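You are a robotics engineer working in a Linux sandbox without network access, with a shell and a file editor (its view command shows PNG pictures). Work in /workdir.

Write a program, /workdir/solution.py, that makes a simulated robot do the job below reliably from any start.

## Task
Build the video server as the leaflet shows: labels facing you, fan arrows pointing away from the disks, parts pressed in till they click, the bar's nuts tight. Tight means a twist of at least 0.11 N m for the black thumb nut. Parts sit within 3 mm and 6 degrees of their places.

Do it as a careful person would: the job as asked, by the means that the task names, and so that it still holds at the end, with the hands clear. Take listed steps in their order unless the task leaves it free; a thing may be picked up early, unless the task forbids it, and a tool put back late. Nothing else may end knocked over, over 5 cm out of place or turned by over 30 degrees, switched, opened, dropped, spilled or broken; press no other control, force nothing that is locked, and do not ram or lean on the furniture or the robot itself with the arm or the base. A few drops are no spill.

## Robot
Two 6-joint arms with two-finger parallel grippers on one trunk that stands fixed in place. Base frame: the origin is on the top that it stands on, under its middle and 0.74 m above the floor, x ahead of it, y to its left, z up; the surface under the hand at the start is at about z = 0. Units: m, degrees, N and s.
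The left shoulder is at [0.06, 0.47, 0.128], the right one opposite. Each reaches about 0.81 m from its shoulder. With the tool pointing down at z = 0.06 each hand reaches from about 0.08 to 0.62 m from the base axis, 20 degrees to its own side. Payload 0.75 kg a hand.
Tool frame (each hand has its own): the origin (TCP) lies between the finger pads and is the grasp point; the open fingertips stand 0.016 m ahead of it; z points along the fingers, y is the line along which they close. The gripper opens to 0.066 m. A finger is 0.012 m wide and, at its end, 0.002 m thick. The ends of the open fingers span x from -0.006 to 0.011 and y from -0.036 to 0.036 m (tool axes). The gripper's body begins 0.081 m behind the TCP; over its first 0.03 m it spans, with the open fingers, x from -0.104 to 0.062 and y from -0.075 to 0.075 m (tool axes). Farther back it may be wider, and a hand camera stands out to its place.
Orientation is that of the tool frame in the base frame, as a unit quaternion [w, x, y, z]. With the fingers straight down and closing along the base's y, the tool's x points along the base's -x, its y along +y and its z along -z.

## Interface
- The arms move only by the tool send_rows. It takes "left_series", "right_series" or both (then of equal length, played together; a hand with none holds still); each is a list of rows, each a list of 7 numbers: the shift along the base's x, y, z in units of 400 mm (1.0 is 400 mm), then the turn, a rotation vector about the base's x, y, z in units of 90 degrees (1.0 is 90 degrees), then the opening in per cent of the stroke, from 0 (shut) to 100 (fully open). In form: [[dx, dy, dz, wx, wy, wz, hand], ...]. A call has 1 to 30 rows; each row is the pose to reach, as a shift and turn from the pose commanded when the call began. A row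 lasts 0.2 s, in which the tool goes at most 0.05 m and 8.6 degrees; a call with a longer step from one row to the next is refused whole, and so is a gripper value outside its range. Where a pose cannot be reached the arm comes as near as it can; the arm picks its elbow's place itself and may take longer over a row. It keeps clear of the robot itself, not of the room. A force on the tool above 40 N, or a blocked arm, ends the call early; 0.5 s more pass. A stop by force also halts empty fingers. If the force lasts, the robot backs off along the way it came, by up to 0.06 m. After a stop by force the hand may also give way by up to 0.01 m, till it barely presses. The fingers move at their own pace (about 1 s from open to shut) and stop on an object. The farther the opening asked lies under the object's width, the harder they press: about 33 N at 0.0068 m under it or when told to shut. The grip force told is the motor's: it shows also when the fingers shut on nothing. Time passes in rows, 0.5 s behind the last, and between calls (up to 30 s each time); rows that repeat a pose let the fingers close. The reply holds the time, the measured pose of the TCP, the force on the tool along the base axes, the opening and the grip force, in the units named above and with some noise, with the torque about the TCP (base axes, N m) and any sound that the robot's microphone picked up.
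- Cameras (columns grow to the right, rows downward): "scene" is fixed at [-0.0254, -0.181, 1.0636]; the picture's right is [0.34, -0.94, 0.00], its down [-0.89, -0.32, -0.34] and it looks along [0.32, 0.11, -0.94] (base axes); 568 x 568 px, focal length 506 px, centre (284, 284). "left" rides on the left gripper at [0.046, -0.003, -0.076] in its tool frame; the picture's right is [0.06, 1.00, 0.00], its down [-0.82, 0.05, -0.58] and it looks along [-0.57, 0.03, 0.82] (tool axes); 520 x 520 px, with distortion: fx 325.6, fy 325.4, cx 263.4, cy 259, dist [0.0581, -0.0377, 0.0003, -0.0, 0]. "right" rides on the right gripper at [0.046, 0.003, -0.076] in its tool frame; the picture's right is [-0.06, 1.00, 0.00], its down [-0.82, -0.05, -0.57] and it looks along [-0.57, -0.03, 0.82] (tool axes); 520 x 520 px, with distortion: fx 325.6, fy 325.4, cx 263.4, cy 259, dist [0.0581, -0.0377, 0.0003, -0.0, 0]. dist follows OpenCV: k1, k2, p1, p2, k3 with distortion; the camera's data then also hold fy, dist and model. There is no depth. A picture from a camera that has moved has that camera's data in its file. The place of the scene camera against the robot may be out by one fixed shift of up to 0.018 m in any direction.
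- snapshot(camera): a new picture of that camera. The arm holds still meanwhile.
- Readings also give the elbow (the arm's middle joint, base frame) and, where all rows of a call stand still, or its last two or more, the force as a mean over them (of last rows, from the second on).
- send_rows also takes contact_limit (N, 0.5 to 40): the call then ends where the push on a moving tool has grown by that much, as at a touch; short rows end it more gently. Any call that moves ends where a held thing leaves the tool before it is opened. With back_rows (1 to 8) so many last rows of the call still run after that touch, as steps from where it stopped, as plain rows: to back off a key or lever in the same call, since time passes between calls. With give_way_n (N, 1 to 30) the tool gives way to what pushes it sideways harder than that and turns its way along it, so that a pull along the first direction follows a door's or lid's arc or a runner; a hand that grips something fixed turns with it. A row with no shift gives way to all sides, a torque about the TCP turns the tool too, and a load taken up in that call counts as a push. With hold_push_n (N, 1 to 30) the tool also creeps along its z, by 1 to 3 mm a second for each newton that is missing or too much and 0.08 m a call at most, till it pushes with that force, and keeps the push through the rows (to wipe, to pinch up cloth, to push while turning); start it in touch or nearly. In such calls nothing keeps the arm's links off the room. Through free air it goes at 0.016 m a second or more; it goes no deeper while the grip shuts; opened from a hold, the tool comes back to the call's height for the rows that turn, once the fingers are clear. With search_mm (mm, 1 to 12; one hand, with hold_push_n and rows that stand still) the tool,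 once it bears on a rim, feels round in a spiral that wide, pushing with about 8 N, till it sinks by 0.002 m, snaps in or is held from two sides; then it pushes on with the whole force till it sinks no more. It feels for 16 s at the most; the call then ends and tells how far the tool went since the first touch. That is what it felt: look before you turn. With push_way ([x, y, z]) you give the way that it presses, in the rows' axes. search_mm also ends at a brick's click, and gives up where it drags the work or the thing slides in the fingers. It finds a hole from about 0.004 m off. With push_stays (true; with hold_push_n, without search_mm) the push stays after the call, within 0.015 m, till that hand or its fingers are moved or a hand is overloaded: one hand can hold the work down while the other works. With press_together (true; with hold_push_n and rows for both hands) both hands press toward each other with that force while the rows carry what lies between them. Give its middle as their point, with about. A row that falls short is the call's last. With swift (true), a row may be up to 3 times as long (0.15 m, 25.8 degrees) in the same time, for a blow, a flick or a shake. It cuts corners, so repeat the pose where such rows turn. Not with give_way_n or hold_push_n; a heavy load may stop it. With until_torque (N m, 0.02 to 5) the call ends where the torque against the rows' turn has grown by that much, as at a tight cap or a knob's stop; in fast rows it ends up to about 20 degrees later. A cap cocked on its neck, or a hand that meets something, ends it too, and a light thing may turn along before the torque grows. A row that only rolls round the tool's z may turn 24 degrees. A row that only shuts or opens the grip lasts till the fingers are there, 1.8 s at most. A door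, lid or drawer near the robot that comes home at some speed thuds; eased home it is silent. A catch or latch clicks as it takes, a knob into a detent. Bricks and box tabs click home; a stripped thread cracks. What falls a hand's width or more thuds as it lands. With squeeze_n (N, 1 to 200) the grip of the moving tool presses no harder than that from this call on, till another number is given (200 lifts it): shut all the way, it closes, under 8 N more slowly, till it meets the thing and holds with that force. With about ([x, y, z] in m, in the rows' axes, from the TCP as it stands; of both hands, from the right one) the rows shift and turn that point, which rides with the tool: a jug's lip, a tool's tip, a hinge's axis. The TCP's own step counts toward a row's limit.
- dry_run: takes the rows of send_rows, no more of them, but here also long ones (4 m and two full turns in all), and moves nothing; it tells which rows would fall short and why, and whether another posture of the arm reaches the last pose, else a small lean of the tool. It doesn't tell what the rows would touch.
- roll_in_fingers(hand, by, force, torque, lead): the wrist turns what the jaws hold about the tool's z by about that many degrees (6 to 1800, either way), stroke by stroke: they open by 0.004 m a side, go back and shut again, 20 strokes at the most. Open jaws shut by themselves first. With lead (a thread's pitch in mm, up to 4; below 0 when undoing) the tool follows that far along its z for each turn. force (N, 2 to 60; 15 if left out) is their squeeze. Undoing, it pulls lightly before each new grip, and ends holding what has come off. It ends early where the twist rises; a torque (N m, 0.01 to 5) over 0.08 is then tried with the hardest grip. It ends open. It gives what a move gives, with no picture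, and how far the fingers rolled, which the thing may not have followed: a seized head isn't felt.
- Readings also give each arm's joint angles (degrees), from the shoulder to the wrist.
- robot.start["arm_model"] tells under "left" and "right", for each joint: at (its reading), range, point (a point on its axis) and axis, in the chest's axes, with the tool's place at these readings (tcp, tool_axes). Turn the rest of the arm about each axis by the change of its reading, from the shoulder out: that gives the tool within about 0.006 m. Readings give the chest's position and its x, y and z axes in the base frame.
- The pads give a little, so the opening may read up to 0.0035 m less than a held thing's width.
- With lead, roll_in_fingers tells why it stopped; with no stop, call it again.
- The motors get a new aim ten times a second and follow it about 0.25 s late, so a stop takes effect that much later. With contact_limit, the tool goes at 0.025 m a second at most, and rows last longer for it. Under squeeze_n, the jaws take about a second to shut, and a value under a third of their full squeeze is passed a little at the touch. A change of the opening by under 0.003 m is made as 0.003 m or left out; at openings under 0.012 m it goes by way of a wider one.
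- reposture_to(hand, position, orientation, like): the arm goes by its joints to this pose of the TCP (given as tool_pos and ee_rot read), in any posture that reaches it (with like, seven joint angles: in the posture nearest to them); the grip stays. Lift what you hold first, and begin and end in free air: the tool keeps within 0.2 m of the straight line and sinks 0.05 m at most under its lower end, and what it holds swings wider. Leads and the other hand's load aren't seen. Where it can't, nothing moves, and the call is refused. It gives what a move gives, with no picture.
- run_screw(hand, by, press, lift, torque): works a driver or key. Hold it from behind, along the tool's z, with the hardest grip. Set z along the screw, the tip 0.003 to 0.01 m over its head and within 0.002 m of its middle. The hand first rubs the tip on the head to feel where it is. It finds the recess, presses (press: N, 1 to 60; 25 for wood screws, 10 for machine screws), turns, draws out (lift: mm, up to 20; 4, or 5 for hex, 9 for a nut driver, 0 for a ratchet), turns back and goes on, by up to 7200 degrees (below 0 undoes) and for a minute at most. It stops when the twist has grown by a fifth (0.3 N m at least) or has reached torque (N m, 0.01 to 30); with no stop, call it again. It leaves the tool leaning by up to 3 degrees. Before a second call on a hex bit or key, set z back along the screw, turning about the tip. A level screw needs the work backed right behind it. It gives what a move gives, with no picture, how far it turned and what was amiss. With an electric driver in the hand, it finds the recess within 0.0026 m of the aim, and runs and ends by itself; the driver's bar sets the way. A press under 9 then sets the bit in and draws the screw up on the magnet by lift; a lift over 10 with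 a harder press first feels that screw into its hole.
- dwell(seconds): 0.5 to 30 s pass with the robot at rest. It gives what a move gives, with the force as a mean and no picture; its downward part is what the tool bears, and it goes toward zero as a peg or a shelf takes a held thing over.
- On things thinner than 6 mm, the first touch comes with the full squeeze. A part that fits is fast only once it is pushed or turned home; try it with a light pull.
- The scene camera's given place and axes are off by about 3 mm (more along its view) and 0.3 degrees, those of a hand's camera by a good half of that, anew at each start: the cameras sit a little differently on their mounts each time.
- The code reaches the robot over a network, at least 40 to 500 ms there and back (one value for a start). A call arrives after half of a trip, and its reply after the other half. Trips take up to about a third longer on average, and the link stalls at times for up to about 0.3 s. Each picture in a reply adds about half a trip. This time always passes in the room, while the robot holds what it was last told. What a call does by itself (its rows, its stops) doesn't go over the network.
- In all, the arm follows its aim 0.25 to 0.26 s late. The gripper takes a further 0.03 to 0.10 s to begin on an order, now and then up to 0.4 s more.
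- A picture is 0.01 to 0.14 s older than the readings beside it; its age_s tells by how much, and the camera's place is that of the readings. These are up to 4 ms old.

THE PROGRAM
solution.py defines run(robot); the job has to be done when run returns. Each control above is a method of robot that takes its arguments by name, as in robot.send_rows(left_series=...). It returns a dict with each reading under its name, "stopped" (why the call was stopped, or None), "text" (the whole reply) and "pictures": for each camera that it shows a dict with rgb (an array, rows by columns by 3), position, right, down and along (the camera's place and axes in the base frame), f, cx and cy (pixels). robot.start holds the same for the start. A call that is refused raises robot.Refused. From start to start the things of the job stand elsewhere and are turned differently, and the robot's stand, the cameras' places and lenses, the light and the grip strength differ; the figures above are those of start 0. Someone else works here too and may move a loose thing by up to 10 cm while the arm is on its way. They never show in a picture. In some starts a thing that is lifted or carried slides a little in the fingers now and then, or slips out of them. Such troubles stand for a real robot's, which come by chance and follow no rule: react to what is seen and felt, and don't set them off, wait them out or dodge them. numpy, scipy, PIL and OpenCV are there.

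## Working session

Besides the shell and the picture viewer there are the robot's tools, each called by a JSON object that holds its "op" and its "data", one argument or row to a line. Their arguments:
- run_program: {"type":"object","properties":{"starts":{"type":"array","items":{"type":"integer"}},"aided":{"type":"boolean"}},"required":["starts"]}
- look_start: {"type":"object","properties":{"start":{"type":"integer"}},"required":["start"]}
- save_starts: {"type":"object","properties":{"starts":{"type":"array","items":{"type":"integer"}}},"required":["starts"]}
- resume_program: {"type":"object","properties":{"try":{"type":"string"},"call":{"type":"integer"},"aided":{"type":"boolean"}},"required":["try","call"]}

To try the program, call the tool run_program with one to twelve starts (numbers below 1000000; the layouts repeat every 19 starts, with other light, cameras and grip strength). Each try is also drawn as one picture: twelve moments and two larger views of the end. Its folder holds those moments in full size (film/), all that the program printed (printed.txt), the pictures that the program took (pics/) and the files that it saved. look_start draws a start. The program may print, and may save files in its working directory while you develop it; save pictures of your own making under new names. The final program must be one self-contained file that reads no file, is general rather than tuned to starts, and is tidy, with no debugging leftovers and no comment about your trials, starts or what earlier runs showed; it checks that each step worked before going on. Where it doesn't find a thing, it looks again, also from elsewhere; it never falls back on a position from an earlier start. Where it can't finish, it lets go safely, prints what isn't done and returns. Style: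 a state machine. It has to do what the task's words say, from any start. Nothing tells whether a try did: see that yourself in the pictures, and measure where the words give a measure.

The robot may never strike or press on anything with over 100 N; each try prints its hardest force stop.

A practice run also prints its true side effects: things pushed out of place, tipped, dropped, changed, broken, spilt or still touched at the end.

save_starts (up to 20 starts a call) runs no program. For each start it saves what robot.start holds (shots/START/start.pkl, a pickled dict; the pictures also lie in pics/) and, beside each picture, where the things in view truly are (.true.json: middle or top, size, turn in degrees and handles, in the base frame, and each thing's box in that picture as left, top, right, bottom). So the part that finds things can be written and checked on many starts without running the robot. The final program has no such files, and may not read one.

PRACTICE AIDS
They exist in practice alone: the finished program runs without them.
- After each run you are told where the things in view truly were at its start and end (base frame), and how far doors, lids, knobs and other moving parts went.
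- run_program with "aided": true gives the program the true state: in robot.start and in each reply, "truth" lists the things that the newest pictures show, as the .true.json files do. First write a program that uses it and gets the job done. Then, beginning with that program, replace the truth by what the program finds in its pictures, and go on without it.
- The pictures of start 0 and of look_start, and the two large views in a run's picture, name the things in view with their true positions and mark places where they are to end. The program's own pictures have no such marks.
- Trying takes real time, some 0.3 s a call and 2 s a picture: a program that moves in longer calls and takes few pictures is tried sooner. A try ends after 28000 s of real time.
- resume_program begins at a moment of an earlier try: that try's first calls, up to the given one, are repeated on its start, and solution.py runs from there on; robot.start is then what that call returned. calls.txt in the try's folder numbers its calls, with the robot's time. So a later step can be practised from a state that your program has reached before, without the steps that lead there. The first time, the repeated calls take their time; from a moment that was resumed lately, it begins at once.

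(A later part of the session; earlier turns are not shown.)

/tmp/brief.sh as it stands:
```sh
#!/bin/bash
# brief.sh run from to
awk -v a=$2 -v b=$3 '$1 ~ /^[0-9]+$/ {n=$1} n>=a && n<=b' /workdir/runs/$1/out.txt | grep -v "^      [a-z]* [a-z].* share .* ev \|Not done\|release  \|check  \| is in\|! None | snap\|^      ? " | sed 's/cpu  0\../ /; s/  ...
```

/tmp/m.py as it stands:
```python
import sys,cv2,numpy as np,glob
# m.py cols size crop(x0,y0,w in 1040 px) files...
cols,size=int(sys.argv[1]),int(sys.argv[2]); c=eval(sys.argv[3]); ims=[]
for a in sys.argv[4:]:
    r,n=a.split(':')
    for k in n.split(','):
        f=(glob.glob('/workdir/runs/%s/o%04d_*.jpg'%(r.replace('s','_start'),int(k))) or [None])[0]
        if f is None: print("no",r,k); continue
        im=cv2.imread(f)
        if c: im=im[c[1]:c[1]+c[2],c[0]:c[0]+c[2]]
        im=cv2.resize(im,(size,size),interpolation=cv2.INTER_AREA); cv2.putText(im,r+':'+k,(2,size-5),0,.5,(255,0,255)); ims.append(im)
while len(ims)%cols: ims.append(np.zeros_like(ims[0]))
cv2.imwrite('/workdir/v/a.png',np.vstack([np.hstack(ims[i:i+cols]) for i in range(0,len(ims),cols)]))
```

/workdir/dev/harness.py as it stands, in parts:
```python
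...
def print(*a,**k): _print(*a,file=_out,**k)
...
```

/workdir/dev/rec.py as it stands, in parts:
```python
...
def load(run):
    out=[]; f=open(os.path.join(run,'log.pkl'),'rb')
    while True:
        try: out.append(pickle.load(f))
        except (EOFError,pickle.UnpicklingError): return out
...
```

```bash
cd /workdir; /tmp/brief.sh 013_start24 30 200 150
```

```text
 38 54.0 cpu 12.9 l survey missing {}
 38 54.0 l plan heat sink right w40 ->seat [-64. -90. 35.] cost 0.2 tilt 1/0 q [[38, 29, 86, 3, 68, -52], [67, 23, 93, 2, 66, -23]]
 41 73.4 r approach heat sink [ 130.1 -205.4 22.3] up [ 0. -0. 1.] share 0.88
 44 78.8 r grasp width 39.0 miss [-0.7 -0.9 -0.6 -0.3 0.1 -0.4]
 46 83.6 r carry share 0.76 in hand [-1. -0.1 -1.1 0.6 -0.5 -0.1]
 51 91.4 r insert height -0.5 miss [ 0.3 -0.3 -0. -0.2 0.1 0.2] c False F [-0.5, 2.7, 4.4]
 56 98.2 r plan push pin right w21 ->spot [-240. -160. 7.] cost 20.7 tilt 15/15 q [[47, 42, 67, 12, 61, -39], [88, 3, 132, 9, 32, -22]]
 58 101.4 r approach push pin [134. -57.6 14.4] up [ 1. -0. 0.] share 0.73
 61 106.8 r grasp width 19.8 miss [ 1.5 -1. 0.7 0.3 -0.1 -0.1]
 63 111.8 r carry share 0.48 in hand [-0.8 0.3 0.6 -0.3 0.1 0.7]
 65 115.0 r set_down height -0.6 miss [ 0.6 0.9 -0. 0.2 -0. 0.1] c False F [0.6, -3.8, 8.5]
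 68 119.0 r plan push pin right w13 ->rack [ 135. -340. 19.] cost 12.8 tilt 53/38 q [[120, 23, 123, -53, 70, 143], [8, 9, 130, 65, 34, 76]]
 71 127.4 r approach push pin [-238.2 -159.3 6.4] up [-1. 0. -0.] share 0.84
 75 133.8 r grasp width 11.6 miss [ 0.2 0.7 0.9 -0. -0.3 0.6]
 78 143.0 r carry share 0.44 in hand [-0.6 -0.5 0.3 -0. -0.6 -0.2]
 82 149.1 r insert height 0.9 miss [ 0.7 0.3 -0. 0.1 -0.1 -0.1] c False F [2.2, -1.7, 6.5]
 85 152.9 r plan push pin right w13 ->seat [ -64. -126. 30.] cost 1.6 tilt 0/0 q [[23, 18, 104, 2, 60, -7], [65, 18, 102, 2, 62, -24]]
 87 158.5 r approach push pin [ 135.7 -339.9 19.3] up [0. 0. 1.] share 0.95
 90 163.9 r grasp width 11.5 miss [-0.4 0.4 0.8 -0.1 -0.1 0.3]
 92 168.9 r carry share 0.96 in hand [-0.9 -0.2 0.8 0. -1.2 0. ]
 98 177.9 r insert height 3.9 miss [ 0.6 0.5 0. 0.2 -0.1 -0.1] c False F [-0.9, -0.7, 10.0]
 99 180.1 r press height -0.8 miss [ 0.4 0.2 -0. -0.3 -0.1 0.1] c True F [3.6, 6.7, 10.8]
 104 186.8 r plan push pin right w13 ->spot [ 200. -460. 7.] cost 29.0 tilt 7/8 q [[17, 29, 90, 3, 70, 1], [5, 29, 91, 1, 70, -9]]
 106 191.3 r approach push pin [ 183.6 -368. 6.4] up [ 1. -0. -0.] share 0.97
 112 200.9 r grasp width 17.3 miss [ 1.2 0.6 4.7 0.2 -0.4 -0.1]
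Trouble in grasp: the fingers did not get round the push pin
 114 203.5 r recover 
 116 205.2 r examine push pin [ 183.5 -368. 6.4] up [ 1. 0. -0.] share 0.98
 116 205.2 r plan push pin right w13 ->spot [ 200. -460. 7.] cost 31.4 tilt 15/0 q [[10, 25, 98, 20, 62, -15], [4, 24, 98, 2, 60, -10]]
 118 208.1 r approach push pin [ 183.8 -368. 5.6] up [ 0.96 0.27 -0.02] share 0.95
 124 217.5 r grasp width 18.6 miss [-0.9 -0. 3.4 0.3 0.1 0.3]
Trouble in grasp: the fingers did not get round the push pin
 126 220.1 r recover 
 128 222.0 r examine push pin [ 183.3 -368.1 5.9] up [ 0.96 0.27 -0. ] share 0.98
 128 222.0 r plan 
Trouble in plan: no grip takes the push pin to its seat
 130 225.2 r recover 
 132 226.5 r examine push pin [ 183.4 -368. 5.7] up [ 0.96 0.27 -0.01] share 0.99
 132 226.5 r plan 
Trouble in plan: no grip takes the push pin to its seat
 134 229.6 r recover 
 136 231.0 r examine push pin [ 183.4 -368. 5.8] up [ 0.96 0.27 -0. ] share 0.99
 136 231.0 r plan 
Trouble in plan: no grip takes the push pin to its seat
 138 234.1 r recover 
 140 235.4 r examine push pin [ 183.4 -368.1 5.9] up [ 0.96 0.27 -0. ] share 0.99
 140 235.4 r plan 
Trouble in plan: no grip takes the push pin to its seat
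 142 238.5 r recover 
 144 239.9 r examine push pin [ 183.4 -368. 5.7] up [ 0.96 0.27 -0.01] share 0.99
 144 239.9 r plan 
Trouble in plan: no grip takes the push pin to its seat
 146 243.0 r recover 
 148 244.3 r examine push pin [ 183.4 -368. 6. ] up [ 0.97 0.26 -0.01] share 0.99
 148 244.3 r plan 
Trouble in plan: no grip takes the push pin to its seat
 150 247.5 r recover 
 152 248.8 r examine push pin [ 183.3 -368.1 5.9] up [ 0.96 0.26 -0.01] share 0.99
 152 248.8 r plan 
Trouble in plan: no grip takes the push pin to its seat
 154 252.0 r recover 
 156 253.3 r examine push pin [ 183.4 -368. 5.6] up [0.96 0.27 0. ] share 0.97
 156 253.3 r plan 
Trouble in plan: no grip takes the push pin to its seat
 160 260.3 r finish 
 160 260.3 r give_up 
END left 14 setbacks 10 cpu 19 rss 263
```

```bash
cd /workdir; python /tmp/m.py 2 500 None 013s24:106,118; cat src/c_models.py
```

```text
# ----------------------------------------------------------------------------
# The kit. Its frame lies on the table under the middle of the chassis, x away
# from the robot and y toward the disks. A part's frame lies in its middle, with
# the kit's axes when the part is built in.
# ----------------------------------------------------------------------------

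TABLE, BOARD, STEEL, WHITE = (58, 80, 100), (132, 130, 122), (128, 128, 126), (190, 185, 172)
BLACK, SOOT, GREEN, ORANGE = (34, 32, 33), (12, 12, 12), (26, 76, 36), (170, 80, 28)
LEAF, GOLD = (40, 110, 55), (110, 85, 30)
PURPLE, METAL, HOLDER = (90, 45, 125), (158, 155, 146), (125, 124, 120)
DISK_COLOURS = {"red": (150, 38, 36), "yellow": (185, 140, 22), "green": (40, 125, 58), "blue": (32, 68, 135)}
UNKNOWN = (np.nan,) * 3

BOARD_X, BOARD_Y, BOARD_TOP, FLOOR, PCB = (-130, 170), (-380, 380), 8.0, 15.8, 17.7
MAINBOARD, BACKPLANE = ((-96, 95), (-146, -34)), ((-72, 72), (30, 138))
PCB_Y, CPU_X, PIN_SPAN, FIN_PITCH = -90.0, -64.2, 36.0, 4.33
MEMORY_XS, CARD_X, POWER_X = (-16.0, 12.0), 42.0, 78.0
FAN_XS, FAN_Y = (-42.0, 42.0), -6.0
DISK_XS, DISK_Y = (-54.0, -18.0, 18.0, 54.0), 84.0
STUD_X, POST_TOP, STUD_TOP = 84.1, 93.6, 107.7
PIN_STANDS, STAND_TOP = ((135.3, -290.3), (135.3, -340.3)), 17.7
MEMORY_RACKS, CARD_RACK, BAR_RACK = ((-55, -305), (-13, -305)), (32, -310), (10, 205)
DISK_RACKS = ((-50, 305), (-5, 305), (40, 305), (85, 305))


def channels(x, y, length, width, depth, zs, wall, colour):
    """Two facing U's that take the ends of a flat part; the length is over their backs."""
    solids = []
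    for end in (-1, 1):
        back = y + end * length / 2
        solids.append(box(around(x, width), sorted((back, back - end * wall)), zs, colour))
        solids += [box(around(x + side * (width - wall) / 2, wall),
                       sorted((back - end * wall, back - end * depth)), zs, colour) for side in (-1, 1)]
    return solids


def chassis_shape():
    solids = [box((-100.5, 100.5), (148.4, 155.2), (BOARD_TOP, 78.1), BLACK),
              box((-100, 100), (-151, -148), (BOARD_TOP, 68.3), (105, 110, 105)),
              box(*MAINBOARD, (FLOOR, PCB), GREEN), box(*BACKPLANE, (FLOOR, PCB), GREEN),
              box(around(CPU_X, 27.8), around(PCB_Y, 27.8), (PCB, 20.9), (150, 135, 112))]
    solids += walls(around(CPU_X, 44.8), around(PCB_Y, 44.8), (PCB, 25.3), 1.5, WHITE)
    plain = [box((-100, 100), (-150, 150), (BOARD_TOP, FLOOR), STEEL)]
    for side in (-1, 1):
        socket, stud = (CPU_X, PCB_Y + side * PIN_SPAN), (side * STUD_X, DISK_Y)
        solids += [rod(socket, 9.5, (PCB, 25.6), WHITE), rod(socket, 4.1, (25.6, 25.65), SOOT),
                   rod(stud, 4.9, (POST_TOP, STUD_TOP), (160, 145, 110)),
                   rod(stud, 10.4, (POST_TOP - 0.1, POST_TOP), METAL),
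                   box(around(side * 98.4, 2), (-148, 150), (BOARD_TOP, 27.9), STEEL)]
        plain.append(rod(stud, 8.9, (FLOOR, POST_TOP - 0.1), (90, 110, 95)))
    for x, length in (*((x, 68) for x in MEMORY_XS), (CARD_X, 92)):
        solids.append(box(around(x, 8.1), around(PCB_Y, length), (PCB, 24), BLACK))
        solids += channels(x, PCB_Y, length + 5.8, 7.3, 6, (PCB, 34.8), 2, WHITE)
    solids += walls(around(POWER_X, 32.5), around(PCB_Y, 97.5), (PCB, 27.8), 3, BLACK)
    for x in FAN_XS:
        solids += walls(around(x, 65.9), around(FAN_Y, 30.8), (FLOOR, 30.9), 2.6, BLACK)
    for x in DISK_XS:
        solids += [box(around(x, 10.5), (DISK_Y - 39, DISK_Y - 6), (PCB, 23), BLACK),
                   box(around(x, 9.5), (DISK_Y + 0.4, DISK_Y + 40), (PCB, 22.6), BLACK)]
        solids += channels(x, DISK_Y, 106, 20.7, 12.8, (PCB, 56), 2.6, BLACK)
    return Shape(solids, 3.0, plain)


def tray_shape():
    """The board that the kit lies on, with its racks."""
    solids = [box(BOARD_X, BOARD_Y, (0, BOARD_TOP), BOARD)]
    for x, y, length in ((-100.2, -205, 27.4), (-100.2, 205, 22.3), (-80.2, -305.2, 37.6), (-80.2, 305.1, 32.4)):
        solids.append(box(around(x, 10.6), around(y, length), (BOARD_TOP, 8.1), (175, 172, 160)))
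    for stand in PIN_STANDS:
        solids += [rod(stand, 12.4, (BOARD_TOP, STAND_TOP), HOLDER),
                   rod(stand, 4.6, (STAND_TOP, STAND_TOP + 0.05), (60, 60, 58))]
    plain = [box(around(BAR_RACK[0] + side * 60, 5), around(BAR_RACK[1], 26), (BOARD_TOP, 17), HOLDER)
             for side in (-1, 1)]
    for rack in MEMORY_RACKS:
        plain += channels(*rack, 74, 7, 6, (BOARD_TOP, 25), 2, HOLDER)
    plain += channels(*CARD_RACK, 98, 7, 6, (BOARD_TOP, 28), 2, HOLDER)
    for rack in DISK_RACKS:
        plain += channels(*rack, 106, 21, 12, (BOARD_TOP, 30), 2.5, HOLDER)
    return Shape(solids, 3.0, plain)


def disk_shape(colour):
    return Shape([box((-7.5, 7.5), (-50, 50), (-32, 38), colour)], plain=[box((-2, 2), (4, 38), (-38, -32), BLACK)],
                 marks=[box((-7.55, -7.5), (-31, 31), (-7.7, 32.2), (170, 168, 165)),
                        box((-5.7, 5.7), (-44, -27.8), (38, 38.05), WHITE)])


def memory_shape():
    solids = [box((-0.8, 0.8), (-34, 34), (-11, 15), LEAF), box((-0.8, 0.8), (-34, 34), (-15, -11), GOLD)]
    solids += [box((-2, 2), around(y * 15.5, 9.8), (-4.1, 5.1), BLACK) for y in (-1.5, -0.5, 0.5, 1.5)]
    return Shape(solids, 1.5, marks=[box((-0.85, -0.8), (-29.5, 0.6), (5.3, 14.2), WHITE)])


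def card_shape():
    solids = [box((-0.8, 0.8), (-46, 46), (-21, 26), PURPLE), box((-0.8, 0.8), (-46, 46), (-26, -21), GOLD)]
    solids += [box((-5, 5), around(side * 27, 13.8), (-1.2, 11.2), (165, 130, 40)) for side in (-1, 1)]
    solids += [box((-2, 2), around(y * 23.8, 10), (-15.7, -6.6), BLACK) for y in (-1.5, -0.5, 0.5, 1.5)]
    return Shape(solids, 1.5, marks=[box((-0.85, -0.8), (-42, -15), (15, 24), WHITE)])


def power_shape():
    slats = [box((-9, 9), around(y, 2), (23, 23.05), BLACK) for y in range(-38, 39, 4)]
    return Shape([box((-13, 13), (-46, 46), (-23, 23), ORANGE)], plain=[slat for slat in slats if slat not in slats[2::4]],
                 marks=[*slats[2::4], box((-13.05, -13), (-33, 33), (-2, 18.4), WHITE)])


def fan_shape():
    return Shape([box((-30, 30), (-12.5, 12.5), (-30, 30), (42, 40, 40)),
                  rod((0, 0), 55, (-12.55, 12.55), (19, 19, 19), axis=1)], 1.5,
                 marks=[prism([(-11.2, -1), (0, -11.2), (11.2, -1)], (30, 30.05), WHITE),
                        box((-4.5, 4.5), (-1, 10), (30, 30.05), WHITE),
                        rod((0, 0), 21.8, (-12.6, -12.5), (185, 185, 182), axis=1)])


def sink_shape():
    base, lug = -8.0, -6.5
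    solids = [box((-20, 20), (-20, 20), (-14, base), METAL)]
    solids += [box(around((k - 4.5) * FIN_PITCH, 1.3), (-20, 20), (base, 14), (175, 172, 165)) for k in range(10)]
    for side in (-1, 1):
        solids += [box((-9.3, 9.3), sorted((side * 20, side * 43)), (lug - 3, lug), METAL),
                   rod((0, side * PIN_SPAN), 4.2, (lug, lug + 0.05), (45, 42, 38))]
    return Shape(solids, 1.5, [box((-19, 19), (-18.5, 18.5), (base, 6), (65, 62, 58))])


def bar_shape():
    solids = [box((-93, 93), (-9, 9), (-3, 3), (170, 170, 160))]
    solids += [rod((side * STUD_X, 0), 5.9, (3, 3.05), (70, 70, 66)) for side in (-1, 1)]
    return Shape(solids)


CHASSIS, TRAY = chassis_shape(), tray_shape()
TABLE_TOP = Shape([], plain=[box((-420, 420), (-700, 700), (-20, 0), TABLE)])
DISKS = {name: disk_shape(colour) for name, colour in DISK_COLOURS.items()}
MEMORY, CARD, POWER, FAN, SINK, BAR = (
    memory_shape(), card_shape(), power_shape(), fan_shape(), sink_shape(), bar_shape())
PIN = Shape([rod((0, 0), 13, (-1.5, 10.5), WHITE), rod((0, 0), 4, (-10.5, -1.5), WHITE)], 1.2)
NUT = Shape([rod((0, 0), 19.7, (-6, 6), (42, 40, 40)), rod((0, 0), 5.5, (-6.05, 6.05), SOOT)])
LEAFLET = Shape([prism([(0, 0), (144, 263), (147, 261), (4, 0)], (-212, 212), (175, 165, 150), axis=1)], 3.0,
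                [box((4, 175), (-212, 212), (0, 3), UNKNOWN)])
LEAFLET_PLACE = shift(200, 10, 0)
UNSURVEYED = Shape([], plain=[box((-480, 540), (-720, 720), (0, 95), UNKNOWN),
                              prism([(165, 0), (325, 300), (540, 300), (540, 0)], (-270, 290), UNKNOWN, axis=1)])
WALLS = Shape([], plain=[box((0, 160), (-100, 1400), (0, 500), UNKNOWN), box((-900, 0), (-160, 0), (0, 500), UNKNOWN)])
WALLS_PLACE = shift(385, -585, 0)

# The robot's own mounts, in its base frame.
STAND = Shape([], plain=[rod((0, 0), 100, (0, 110), UNKNOWN), rod((-10, 0), 55, (0, 500), UNKNOWN),
                         *(solid for y in (-470, 470) for solid in (
                             rod((60, y), 215, (0, 15), UNKNOWN), rod((60, y), 140, (0, 170), UNKNOWN)))])


# ----------------------------------------------------------------------------
# The hand, in the tool frame
# ----------------------------------------------------------------------------

STROKE, TIP = 66.0, np.array([3.8, 0.0, 16.0])
FINGER_SECTIONS = ((16, -0.9, 8.5, -0.1, 0.5), (-20, -14.1, 20.4, 3.6, 18), (-40, -22, 27, 5.5, 24),
                   (-52, -25, 30, 6, 25), (-78, -22, 25, 6, 25))


def finger_solids(width, colour, grown=0.0):
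    solids = []
    for side in (-1, 1):
        rings = [[(x, side * (width / 2 + y), z) for x, y in
                  ((low - grown, inner - grown), (high + grown, inner - grown),
                   (high + grown, outer + grown), (low - grown, outer + grown))]
                 for z, low, high, inner, outer in FINGER_SECTIONS]
        solids += [Solid(a, b, colour) for a, b in zip(rings, rings[1:])]
    return solids


@functools.lru_cache(32)
def finger_mask(width):
    """The fingers as something that hides what lies behind them."""
    return Shape([], plain=finger_solids(width, UNKNOWN, grown=0.5))


def fingertip_shape(width):
    """The fingers with edges to fit at their ends."""
    ends = finger_solids(width, BLACK)[::len(FINGER_SECTIONS) - 1]
    return Shape(ends, 1.0, finger_solids(width + 1, UNKNOWN)[1:len(FINGER_SECTIONS) - 1]
                 + finger_solids(width + 1, UNKNOWN)[len(FINGER_SECTIONS):])


HAND_BODY = [box((-21, 25), (-76, 76), (-101, -76), BLACK), box((25, 62), (-13, 13), (-95, -74), BLACK),
             box((-40, 14), (-25, 25), (-140, -88), BLACK), box((-42, 40), (-35, 35), (-215, -135), BLACK),
             prism([(-110, -97), (-92, -97), (-40, -118), (-40, -136), (-78, -141), (-120, -122)],
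                   (-25, 25), BLACK, axis=1)]
BACKDROP = Body(Shape([], plain=[box((-400, 400), (-400, 400), (60, 70), (170, 180, 185))]), np.eye(4))
```

View /workdir/v/a.png

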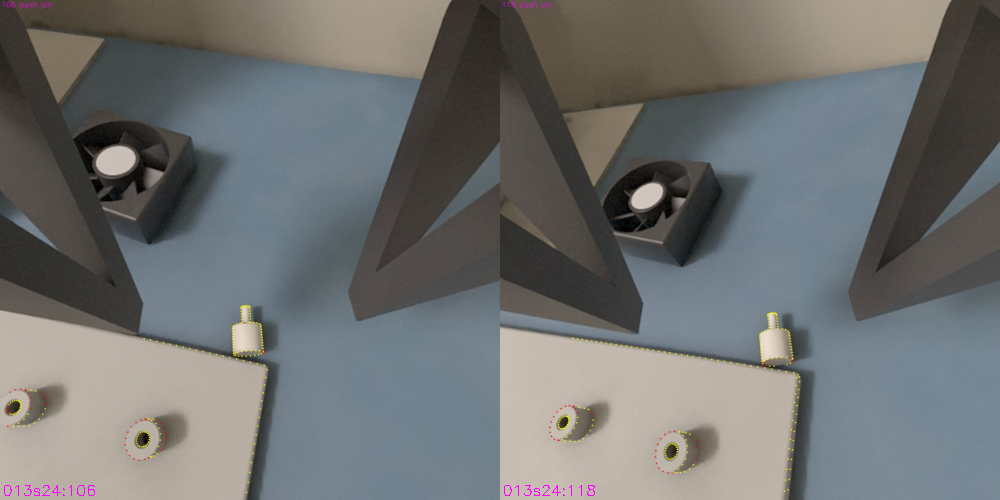

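```bash
cd /workdir; /tmp/brief.sh 013_start27 30 290 150 | cut -c1-140
```

```text
 38 67.9 cpu 10.8 l survey missing {'case fan': 1, 'blue disk': 1}
 40 80.7 l search missing {'case fan': 1} at [ 40.42 304.45]
 42 85.5 l search missing {'case fan': 1} at [322. 432.]
 44 92.0 l search missing {'case fan': 1} at [-262. 84.]
 47 100.4 r search missing {'case fan': 1} at [ 314. -466.]
 49 104.9 cpu 2.3 r search missing {'case fan': 1} at [-120. -514.]
 51 110.8 r search missing {'case fan': 1} at [-254. -294.]
 53 114.3 r search missing {} at [ -98.4 -396.19]
 53 114.3 r plan heat sink right w40 ->seat [-64. -90. 35.] cost 0.2 tilt 1/0 q [[33, 31, 81, 0, 67, -35], [63, 27, 87, 0, 66, -26]]
 55 118.8 r approach heat sink [ 127.7 -238. 22.6] up [-0. 0. 1.] share 0.89
 60 128.6 r grasp width 39.1 miss [ 0.6 1.7 -0.2 0.3 -0.1 -0.2]
 62 133.7 r carry share 0.76 in hand [ 1.2 0. -0.8 0.3 -0.2 0. ]
 68 144.3 r insert height -1.0 miss [-0.4 0.3 0. 0.3 -0.1 0.1] c False F [-0.3, 1.9, 7.7]
 73 151.4 r plan push pin right w13 ->rack [ 135. -340. 19.] cost 14.2 tilt 45/45 q [[58, 19, 122, 43, 69, -142], [5, 16, 123, 75, 37, 64]]
 76 160.4 r approach push pin [-245.9 -192.5 6.4] up [1. 0. 0.] share 0.82
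 79 165.8 r grasp width 11.3 miss [ 0.5 -0.1 1.1 0.1 0.1 -0.3]
 82 177.7 r carry share 0.73 in hand [-1. -0.1 1.5 0. -1.6 -0. ]
 88 188.4 r insert height 0.1 miss [-0.8 -0.1 -0. -0. -0. -0.3] c False F [-7.9, -1.1, 3.7]
 91 193.1 r plan push pin right w13 ->seat [ -64. -126. 30.] cost 1.6 tilt 0/0 q [[21, 24, 94, 0, 62, 7], [61, 21, 96, 0, 62, -28]]
 93 198.8 r approach push pin [ 135. -340.6 19. ] up [ 0. -0. 1.] share 0.96
 96 205.3 r grasp width 11.5 miss [-0.1 0.4 0.8 0.1 -0.2 0.5]
 98 211.0 r carry share 0.71 in hand [-0.8 0. 1. 0.2 -1.1 0. ]
 103 220.6 r insert height 3.8 miss [ 0. 0.4 0. 0.3 -0.1 0.1] c False F [-2.7, -4.1, 9.8]
 104 223.0 r press height -1.1 miss [ 0. 0.5 -0. -0.2 0. 0.3] c True F [5.3, 7.1, 14.7]
 109 229.8 r plan push pin right w21 ->spot [-160. 20. 7.] cost 15.0 tilt 5/5 q [[10, 19, 107, -3, 58, 142], [79, 41, 69, -4, 67, 51]]
 112 240.2 r approach push pin [ 107. -443.5 6.5] up [ 1. -0. 0.] share 1.00
 115 246.4 r grasp width 19.8 miss [-0.5 -0. 0.2 0.1 -0. -0. ]
 118 254.7 r carry share 0.48 in hand [ 0.4 0.6 0.3 0.2 -0.1 0.1]
 120 258.7 r set_down height -0.7 miss [-0.9 -0.7 -0. -0.2 0.1 -0. ] c False F [-1.5, -5.2, 5.7]
 123 263.7 r plan push pin left w13 ->seat [-64. -54. 30.] cost 8.5 tilt 53/38 q [[87, 15, 137, -139, 27, 158], [56, 31, 89, 42, 49, 90]]
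 127 277.9 l approach push pin [-158.1 21. 6.4] up [ 1. -0. -0.] share 0.90
 130 283.6 l grasp width 11.5 miss [-0.9 -0.2 0.8 -0.1 -0.3 0.2]
 133 291.9 l carry share 0.76 in hand [-0.2 -0. 0.8 -0.2 -1.9 -0.2]
 138 300.9 l insert height 5.7 miss [ 0.3 -0.3 -0.1 -0.2 0.2 -0.2] c False F [-1.5, 5.6, 10.1]
 139 303.4 l press height -0.9 miss [ 0.1 -0.9 0. 0.4 0.5 0.2] c True F [4.6, -5.7, 16.5]
 144 309.7 l plan memory module right w4 ->seat [-16. -90. 33.] cost 0.2 tilt 2/0 q [[38, 5, 123, -1, 50, -51], [58, 31, 80, 0, 68, -31]]
 147 319.2 r approach memory module [ -12.6 -305.5 22.9] up [ 0.03 -0. 1. ] share 0.60 ev [17. 0.]
 150 326.1 r grasp width 2.3 miss [-0.4 0.3 -0.2 0.1 0.3 0.1]
 152 330.8 r carry share 0.75 in hand [-0.4 -0. -0. -0. -0.1 0.1] ev [17. 0.]
 !  3 (right hand): it sank and bears again, or is held from two sides; the com | None | []
 160 347.4 r insert height 6.7 miss [0.3 0.2 0. 0.3 0. 0. ] c False F [-1.2, -1.7, 14.5]
 163 369.0 r press height 2.8 miss [0.2 0.6 0.1 1.9 0.2 0. ] c False F [9.3, 12.9, 11.1]
Trouble in check: the memory module has not c
 170 379.4 r recover 
 172 383.6 r examine memory module [ -55.4 -305.4 23.5] up [0. 0. 1.] share 0.74 ev [ 0. -6.]
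 174 387.4 r examine memory module [ -55.6 -305.4 23.3] up [-0.01 0. 1. ] share 0.75 ev [ 0. -14.]
 174 387.4 r plan 
Trouble in plan: no grip takes the memory module to its seat
 176 391.6 r recover 
 178 398.4 r examine memory module [-15.4 -90.6 38.6] up [0.01 0.06 1. ] share 0.91 ev [43. 0.]
 178 398.4 r plan memory module right w4 ->seat [-16. -90. 33.] cost 0.2 tilt 3/0 q [[57, 28, 84, 1, 64, -31], [58, 31, 80, 0, 68, -31]]
 181 408.1 r approach memory module [-15.4 -90.9 38. ] up [0.02 0.07 1. ] share 0.92 ev [43. 0.]
 184 414.6 r grasp width 2.3 miss [-0.2 0.4 -0.2 0.2 0.2 0.3]
 187 436.5 r press height 3.3 miss [ 1. 0.2 -0.2 -3.5 2. 0.2] c False F [-3.6, -2.5, 13.5]
Trouble in check: the memory module has not c
 194 446.8 r recover 
 196 451.0 r examine memory module [ -55.1 -305.4 23.2] up [0.01 0. 1. ] share 0.91 ev [ 29. -14.]
 196 451.0 r plan 
Trouble in plan: no grip takes the memory module to its seat
 198 455.0 r recover 
 200 459.2 r examine memory module [-15.5 -90.6 38.8] up [0.01 0.06 1. ] share 0.81 ev [69. 0.]
 200 459.2 r plan memory module right w4 ->seat [-16. -90. 33.] cost 0.2 tilt 4/0 q [[57, 28, 84, 1, 64, -31], [58, 31, 80, 0, 68, -31]]
 202 464.2 r approach memory module [-15. -90.9 39.2] up [0.01 0.06 1. ] share 0.84 ev [69. 0.]
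 205 471.1 r grasp width 2.5 miss [-0.3 0.7 0.5 0.3 -0. 0.1]
 207 473.9 r carry share 0.66 in hand [ 0.9 -0. 1. 0.5 0.4 0.6] ev [69. 0.]
 214 486.9 r insert height 4.7 miss [ 1.1 1.3 0. 0.5 -0.5 0. ] c False F [-0.2, 0.3, 8.8]
 217 508.8 r press height -3.8 miss [ 0.4 -1.5 -0.1 -0.9 -0.3 -0.7] c False F [2.6, 6.0, 10.5]
 moved chassis [-2.2 -1.3 -0.8]
Trouble in check: the memory module has not c
 224 519.1 r recover 
 226 523.4 r examine memory module [ -54.9 -305.5 23. ] up [0.02 0.01 1. ] share 0.90 ev [ 58. -14.]
 226 523.4 r plan 
Trouble in plan: no grip takes the memory module to its seat
 228 527.5 r recover 
 230 531.7 r examine memory module [-18.4 -92.1 34.7] up [ 0.04 -0.02 1. ] share 0.76 ev [94. 0.]
 230 531.7 r plan memory module right w4 ->seat [-20. -91. 33.] cost 0.2 tilt 3/0 q [[59, 30, 81, -3, 68, -27], [58, 31, 81, 0, 68, -30]]
 232 536.8 r approach memory module [-18.4 -92.1 34.7] up [ 0.04 -0.02 1. ] share 0.29 ev [94. 0.]
 235 543.5 r grasp width 2.3 miss [ 4.4 -2. 0.2 -0.1 0.1 -0.3]
 238 565.2 r press height -1.3 miss [ 5.6 0. -0. -1.6 1.4 -0. ] c False F [-4.7, -6.9, 11.4]
Trouble in check: the memory module has not c
 245 576.5 r recover 
 247 580.7 r examine memory module [ -54.8 -305.5 22.9] up [0.02 0.01 1. ] share 0.90 ev [ 87. -14.]
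 247 580.7 r plan 
Trouble in plan: no grip takes the memory module to its seat
 249 584.8 r recover 
 251 589.0 r examine memory module [-19.3 -91.5 37.5] up [-0.02 0. 1. ] share 0.33 ev [104. 0.]
 251 589.0 r plan memory module right w4 ->seat [-20. -91. 33.] cost 0.2 tilt 1/0 q [[58, 31, 80, 1, 70, -31], [58, 30, 81, 0, 68, -30]]
 253 593.9 r approach memory module [-19.3 -91.5 37.5] up [-0.02 0. 1. ] share 0.22 ev [104. 0.]
 257 602.5 r grasp width 0.0 miss [-0.5 -0.4 -0.9 -0.1 0.1 0.3]
 259 605.0 r carry share 0.31 in hand [-0.8 -0.8 -1. 0.7 -0.3 -0.6] ev [104. 0.]
 264 614.4 r insert height 0.9 miss [-0.6 -0.8 -0. -0.1 0.1 -0.1] c False F [0.7, 0.2, 4.0]
 267 636.0 r press height -5.6 miss [-1.5 -2.5 -0. -1. 0.6 0.2] c False F [7.0, 11.6, 9.7]
Trouble in check: the memory module has not c
 274 647.4 r recover 
 276 651.6 r examine memory module [ -54.8 -305.6 22.9] up [0.02 0.01 1. ] share 0.90 ev [116. -14.]
 276 651.6 r plan 
Trouble in plan: no grip takes the memory module to its seat
 280 661.7 r finish 
 280 661.7 r give_up 
END left 13 setbacks 10 cpu 28 rss 258
```

```bash
cd /workdir; ls runs/013_start27 | head -50 | tr '\n' ' '; python /tmp/m.py 3 400 "(130,130,260)" 013s27:147,152,178,181,200,230; sed -n '/^ 152/,/^ 170/p' runs/013_start27/out.txt | cut -c1-220
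```

```text
calls.txt film film.png log.pkl o0055_see.jpg o0062_load.jpg o0075_see.jpg o0082_load.jpg o0093_see.jpg o0098_load.jpg o0112_see.jpg o0118_load.jpg o0126_see.jpg o0133_load.jpg o0147_see.jpg o0152_load.jpg o0172_see.jpg o0174_see.jpg o0178_see.jpg o0181_see.jpg o0196_see.jpg o0200_see.jpg o0202_see.jpg o0207_load.jpg o0226_see.jpg o0230_see.jpg o0232_see.jpg o0247_see.jpg o0251_see.jpg o0253_see.jpg o0259_load.jpg o0276_see.jpg out.txt pics printed.txt solution.py  152  330.8 cpu  0.4 r carry    share 0.75 in hand [-0.4 -0.  -0.  -0.  -0.1  0.1] ev [17.  0.]
      ! stopped in row 3 (right hand): it sank and bears again, or is held from two sides; the com | None | []
      ? stopped in row 3 (right hand): it sank and bears again, or is held from two sides; the commanded pose is now the measured one
 160  347.4 cpu  0.1 r insert   height 6.7 miss [0.3 0.2 0.  0.3 0.  0. ] clicked False F [-1.2, -1.7, 14.5]
 163  369.0 cpu  0.0 r press    height 2.8 miss [0.2 0.6 0.1 1.9 0.2 0. ] clicked False F [9.3, 12.9, 11.1]
 166  373.4 cpu  0.0 r release  
 168  375.3 cpu  0.3 r check    
Trouble in check: the memory module has not clicked
 170  379.4 cpu  0.0 r recover  
```

View /workdir/v/a.png

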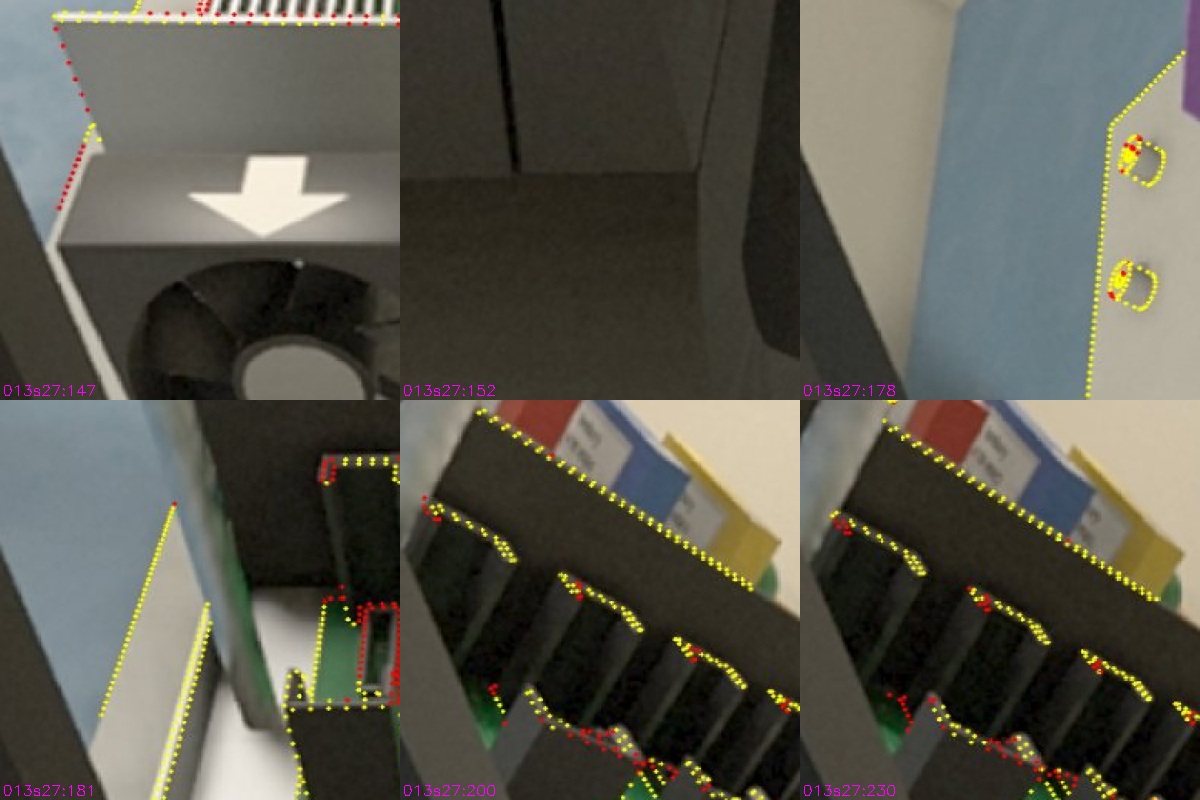

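```bash
cd /workdir; python /tmp/m.py 3 400 "(280,380,500)" 013s27:147,152,178,181,200,230
```

```text
(no output)
```

View /workdir/v/a.png

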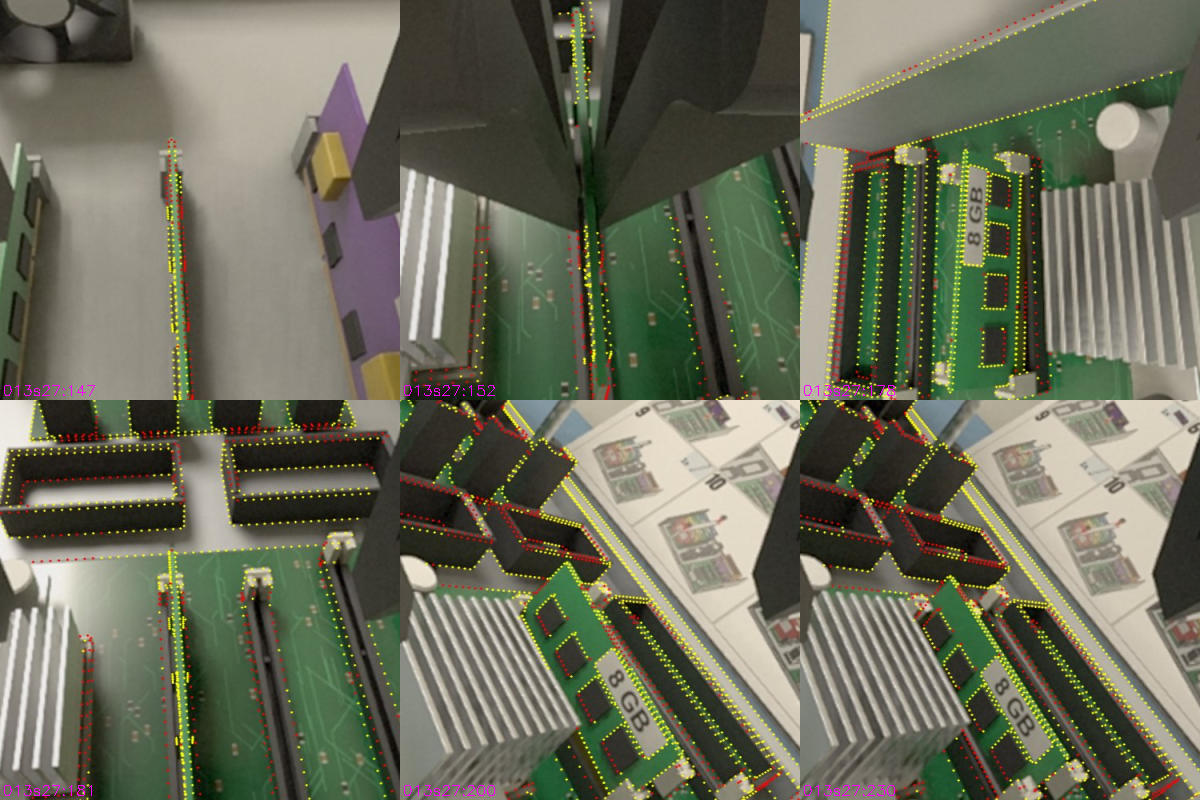

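```bash
cd /workdir; cat dev/rec.py | head -40; cat dev/replay.py; python - <<'E'
import pickle,numpy as np
L=[]
f=open('/workdir/runs/013_start27/log.pkl','rb')
try:
    while 1: L.append(pickle.load(f))
except EOFError: pass
print(len(L),type(L[5]),[type(x) for x in L[5]] if isinstance(L[5],(tuple,list)) else L[5].keys())
E
```

```text
import pickle,time,cv2,os,numpy as np
class Rec:
    """Wraps the robot and logs every call."""
    def __init__(s,robot):
        s.r=robot; s.Refused=robot.Refused; s.start=robot.start; s.n=0; s.note=None
        s.f=open('log.pkl','wb'); s.save('start',{},robot.start,0)
    def save(s,name,k,r,dt):
        d=dict(r); d['pictures']={c:{a:b for a,b in p.items() if a!='rgb'} for c,p in r.get('pictures',{}).items()}
        for c,p in r.get('pictures',{}).items(): d['pictures'][c]['png']=cv2.imencode('.png',p['rgb'])[1]
        pickle.dump(dict(n=s.n,name=name,args=k,reply=d,dt=dt,note=s.note),s.f); s.f.flush()
    def __getattr__(s,name):
        def call(**k):
            t=time.time(); r=getattr(s.r,name)(**k)
            if name!='dry_run': s.n+=1
            s.save(name,k,r,time.time()-t); return r
        return call
def load(run):
    out=[]; f=open(os.path.join(run,'log.pkl'),'rb')
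    while True:
        try: out.append(pickle.load(f))
        except (EOFError,pickle.UnpicklingError): return out
def rgb(p): return cv2.imdecode(p['png'],1)
"""Replays a logged try with the source it ran with. usage: exec, then job=replay('012',start,n) stops when call n+1 is asked for."""
import sys,glob as _g,time; sys.path.insert(0,'/workdir/dev')
import rec
class Stop(BaseException): pass
class Replay:
    class Refused(Exception): pass
    def __init__(s,run):
        s.log=rec.load(run); s.n=0; s.until=1e9; s.start=s.full(0); s.hook=None
    def full(s,n):
        r=dict(s.log[n]['reply']); r['pictures']={c:dict(p,rgb=rec.rgb(p)) for c,p in r['pictures'].items()}; return r
    def __getattr__(s,name):
        def call(**k):
            if s.n>=s.until or s.n+1>=len(s.log): raise Stop
            s.n+=1; assert s.log[s.n]['name']==name,(s.n,name,s.log[s.n]['name']); return s.full(s.n)
        return call
def load_src(batch):
    for f in sorted(_g.glob(f'/workdir/runs/{batch}_src/*.py')): exec(compile(open(f).read(),f,'exec'),globals())
    t=open('/workdir/dev/lib.py').read(); exec(t[t.index('np.set_printoptions'):],globals())
def replay(batch,start,n=1e9,quiet=True):
    R=Replay(f'/workdir/runs/{batch}_start{start}'); R.until=n; job=Job(R); JOB[:]=[job]
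    import io,contextlib
    with contextlib.redirect_stdout(io.StringIO()) if quiet else contextlib.nullcontext():
        try: job.run()
        except Stop: pass
    return job
JOB=[]
def new_code(job,*names):
    """Takes the present versions of some source files."""
    for n in names: f=_g.glob(f'/workdir/src/{n}_*.py')[0]; exec(compile(open(f).read(),f,'exec'),globals())
    for o in [job,job.finder,*job.arms,*job.finder.views,*(a.lag for a in job.arms)]: o.__class__=globals()[type(o).__name__]
281 <class 'dict'> dict_keys(['n', 'name', 'args', 'reply', 'dt', 'note'])
```

```bash
cd /workdir; python /tmp/m.py 2 600 "(380,480,330)" 013s27:178,200; grep -h -B1 "press " runs/01[23]_start*/out.txt | grep -B1 press | head -0; for r in runs/01[23]_start*; do awk '/plan +(memory|camera)/{k=$7} /plan/{if($7!="memory"&&$7!="camera")k=""} k!=""&&/insert|press/{print FILENAME,k,$0}' $r/out.txt; done | sed 's/runs.//; s/.out.txt//; s/cpu  0\../ /; s/  */ /g' | cut -c1-130 | head -70
```

```text
012_start1 memory 148 266.9 r insert height 4.9 miss [ 0.2 -0.1 0. 0.3 -0.1 0. ] clicked False F [0.3, -1.2, 10.3]
012_start1 memory 150 270.6 r press height -0.2 miss [-0.2 0.2 -0. 0. -0.2 0.2] clicked True F [3.0, 2.8, 29.0]
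012_start1 memory 165 295.5 r insert height 5.9 miss [ 0.5 0.3 0. 0.4 -0.4 -0. ] clicked False F [0.7, 0.2, 11.9]
012_start1 memory 167 299.3 r press height -0.2 miss [-0.2 0.2 -0. -0.1 0.1 0.1] clicked True F [2.0, 1.2, 29.0]
012_start1 camera 182 324.8 r insert height 5.9 miss [ 0.8 -0.2 0. 0.1 -0.2 0.1] clicked False F [0.4, -0.2, 13.0]
012_start1 camera 183 327.1 r press height 1.1 miss [-0.3 0.2 -0. -0.2 0.3 0.1] clicked True F [3.6, 3.6, 16.4]
012_start3 memory 218 390.7 r insert height 5.2 miss [-0.4 -0.2 0. 0.1 -0.3 -0.1] clicked False F [1.2, 1.4, 11.3]
012_start3 memory 219 392.7 r press height 0.1 miss [-0.9 -0. -0. -0.3 0.1 0.1] clicked True F [1.3, 3.1, 14.5]
012_start3 memory 238 421.7 r insert height 5.7 miss [ 0.5 -0.2 0. 0.1 -0. 0. ] clicked False F [1.1, 1.1, 12.1]
012_start3 memory 239 423.7 r press height 0.6 miss [-0.4 0. -0. -0.4 0.2 0.1] clicked True F [1.8, 1.6, 15.5]
012_start3 camera 255 449.2 r insert height 6.4 miss [ 0.6 -0.1 0. 0.2 -0.3 0.1] clicked False F [1.0, 0.5, 12.6]
012_start3 camera 256 451.4 r press height 1.3 miss [-0.3 -0.1 -0. -0.2 0.4 0.2] clicked True F [4.6, 5.5, 17.9]
012_start4 memory 213 414.0 r insert height 5.4 miss [ 0.4 0.2 0. 0.1 -0.3 0.1] clicked False F [1.1, 2.3, 12.1]
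012_start4 memory 214 416.0 r press height 0.1 miss [-0.5 -0.1 -0. -0.3 0.5 0.1] clicked True F [-0.7, -1.8, 11.0]
012_start4 memory 234 447.3 r insert height 3.1 miss [-0. 1.8 0. 0.3 -0.1 0.1] clicked False F [3.1, 6.1, 8.7]
012_start4 memory 237 467.7 r press height 0.8 miss [ 2. 3.3 -0. -0.1 2.1 0.3] clicked False F [-14.0, -7.8, 11.8]
012_start4 memory Trouble in press: the memory module does not click
012_start4 memory 246 478.4 r insert height 2.0 miss [ 0. 0.2 -0. 0. -0.2 0. ] clicked False F [4.4, 6.5, 8.9]
012_start4 memory 249 498.8 r press height 0.1 miss [ 0.9 0.3 -0. -0.1 0.9 0.3] clicked False F [-4.2, -11.9, 12.7]
012_start4 memory Trouble in press: the memory module does not click
012_start4 memory 257 508.2 r insert height 1.1 miss [ 0.3 0.6 -0. 0. -0.1 0.2] clicked False F [0.9, 1.4, 4.7]
012_start4 memory 260 528.6 r press height -1.1 miss [1.7 3.2 0. 0. 1.8 0.8] clicked False F [-12.7, -8.5, 6.6]
012_start4 memory Trouble in press: the memory module does not click
012_start4 memory 269 539.2 r insert height 1.2 miss [-0. 0.4 -0. -0.1 0.1 -0.2] clicked False F [0.0, 0.3, 4.4]
012_start4 memory 272 559.6 r press height -1.4 miss [ 1.5 -0.1 0. 1.1 1.5 1.3] clicked False F [4.1, 16.5, 10.0]
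012_start4 memory Trouble in press: the memory module does not click
012_start4 memory 282 571.2 r insert height 0.2 miss [ 0.3 -0.3 -0. -0.3 0. 0.1] clicked False F [-0.2, -0.2, 3.4]
012_start4 memory 285 591.6 r press height -2.2 miss [ 0.3 0.1 0. 0.6 0.3 -0.4] clicked False F [-1.6, -10.7, 10.6]
012_start4 memory Trouble in press: the memory module does not click
012_start4 memory 294 602.0 r insert height -1.0 miss [ 0. 0.3 -0. -0.2 -0.1 -0. ] clicked False F [1.6, 3.9, 3.8]
012_start4 memory 297 622.4 r press height -3.4 miss [ 0.2 0.9 -0. -0.2 0.6 -0.8] clicked False F [-4.7, -17.6, 9.8]
012_start4 memory Trouble in press: the memory module does not click
012_start4 memory 308 635.3 r insert height 1.0 miss [ 0.3 0.5 0. 0.1 0.1 -0. ] clicked False F [0.7, 1.6, 4.6]
012_start4 memory 311 655.7 r press height -3.7 miss [2.2 0.1 0. 0.3 1.8 1.9] clicked False F [-8.0, 1.5, 11.8]
012_start4 memory Trouble in press: the memory module does not click
012_start4 memory 319 664.7 r insert height -0.0 miss [ 0.2 0.1 0. -0. 0.1 0.1] clicked False F [-1.5, -0.9, 4.9]
012_start4 memory 322 685.1 r press height -4.5 miss [ 1.7 -0.8 0. -0. 1.5 0.9] clicked False F [-1.6, 15.5, 8.7]
012_start4 memory Trouble in press: the memory module does not click
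012_start4 memory 333 698.0 r insert height 1.4 miss [ 0.5 0.4 -0. 0. -0.1 -0.1] clicked False F [0.8, 1.9, 4.1]
012_start4 memory 336 718.4 r press height -6.3 miss [ 2.5 -1.3 0. -0.5 1.9 1.4] clicked False F [-11.3, -3.0, 10.5]
012_start4 memory Trouble in press: the memory module does not click
012_start4 memory 347 731.3 r insert height 0.1 miss [ 0.1 0.3 0. -0.1 0.3 0.1] clicked False F [0.7, 1.9, 5.1]
012_start4 memory 350 751.7 r press height -8.6 miss [ 1.9 0.2 0. -0.4 0.9 2.3] clicked False F [5.4, 17.2, 11.9]
012_start4 memory Trouble in press: the memory module does not click
012_start4 memory 358 761.2 r insert height -0.3 miss [ 0.2 -0.2 -0. -0.1 -0. -0. ] clicked False F [2.2, 1.1, 4.2]
012_start4 memory 361 781.7 r press height -9.4 miss [ 2.4 -2.5 0.1 -0.7 1.8 3. ] clicked False F [2.8, 16.8, 12.0]
012_start4 memory Trouble in press: the memory module does not click
013_start25 memory 135 236.7 r insert height 5.3 miss [ 0. -0. 0. 0.2 -0.1 -0. ] clicked False F [-1.6, -0.9, 13.3]
013_start25 memory 137 240.6 r press height -0.0 miss [-0.1 0. 0. 0.1 0.1 0. ] clicked True F [2.9, 4.0, 30.0]
013_start25 memory 157 274.8 r insert height 6.5 miss [ 0.2 0. 0. 0.3 -0.3 0. ] clicked False F [-1.0, 0.2, 12.7]
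013_start25 memory 158 276.9 r press height 1.3 miss [-0.5 0.1 -0. -0.3 0.3 0.2] clicked True F [0.5, 0.3, 13.1]
013_start25 camera 181 316.3 r insert height 8.5 miss [ 0.2 -0.2 0. 0.2 -0.4 0.1] clicked False F [0.8, 3.0, 18.8]
013_start25 camera Trouble in insert: the camera power card sticks
013_start25 camera 190 328.2 r insert height 9.2 miss [ 1. 0.1 0. 0.4 -0.4 -0. ] clicked False F [2.0, 3.1, 17.4]
013_start25 camera Trouble in insert: the camera power card sticks
013_start25 camera 200 341.6 r insert height 8.4 miss [ 1.9 -1.8 0. 0.1 -0.4 -0. ] clicked False F [1.2, 2.0, 17.2]
013_start25 camera 203 362.5 r press height 7.9 miss [ 2.7 -1.5 -0.2 -2. 2.1 0.9] clicked False F [-12.7, -15.6, 12.6]
013_start25 camera 220 404.1 r press height 8.3 miss [ 1.8 -2.1 -0.1 -1.7 1.8 0.2] clicked False F [-5.7, -8.3, 14.2]
013_start25 camera 245 440.1 r insert height 6.2 miss [ 0.9 -0.8 0. 0.1 -0.2 -0.1] clicked False F [-0.3, 0.6, 12.5]
013_start25 camera 246 442.4 r press height 2.3 miss [-0.2 -0.2 -0. -0.1 0.2 -0.1] clicked True F [0.4, -0.4, 19.0]
013_start27 memory 160 347.4 r insert height 6.7 miss [0.3 0.2 0. 0.3 0. 0. ] clicked False F [-1.2, -1.7, 14.5]
013_start27 memory 163 369.0 r press height 2.8 miss [0.2 0.6 0.1 1.9 0.2 0. ] clicked False F [9.3, 12.9, 11.1]
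013_start27 memory 187 436.5 r press height 3.3 miss [ 1. 0.2 -0.2 -3.5 2. 0.2] clicked False F [-3.6, -2.5, 13.5]
013_start27 memory 214 486.9 r insert height 4.7 miss [ 1.1 1.3 0. 0.5 -0.5 0. ] clicked False F [-0.2, 0.3, 8.8]
013_start27 memory 217 508.8 r press height -3.8 miss [ 0.4 -1.5 -0.1 -0.9 -0.3 -0.7] clicked False F [2.6, 6.0, 10.5]
013_start27 memory 238 565.2 r press height -1.3 miss [ 5.6 0. -0. -1.6 1.4 -0. ] clicked False F [-4.7, -6.9, 11.4]
013_start27 memory 264 614.4 r insert height 0.9 miss [-0.6 -0.8 -0. -0.1 0.1 -0.1] clicked False F [0.7, 0.2, 4.0]
013_start27 memory 267 636.0 r press height -5.6 miss [-1.5 -2.5 -0. -1. 0.6 0.2] clicked False F [7.0, 11.6, 9.7]
013_start28 memory 154 278.7 r insert height 5.2 miss [ 0.3 -0.1 0. 0.2 -0.3 0.1] clicked False F [-4.6, -5.9, 10.6]
013_start28 memory 156 282.5 r press height -0.9 miss [-0.4 -0.1 0. 0.1 0.1 -0. ] clicked True F [1.9, 3.1, 29.1]
```

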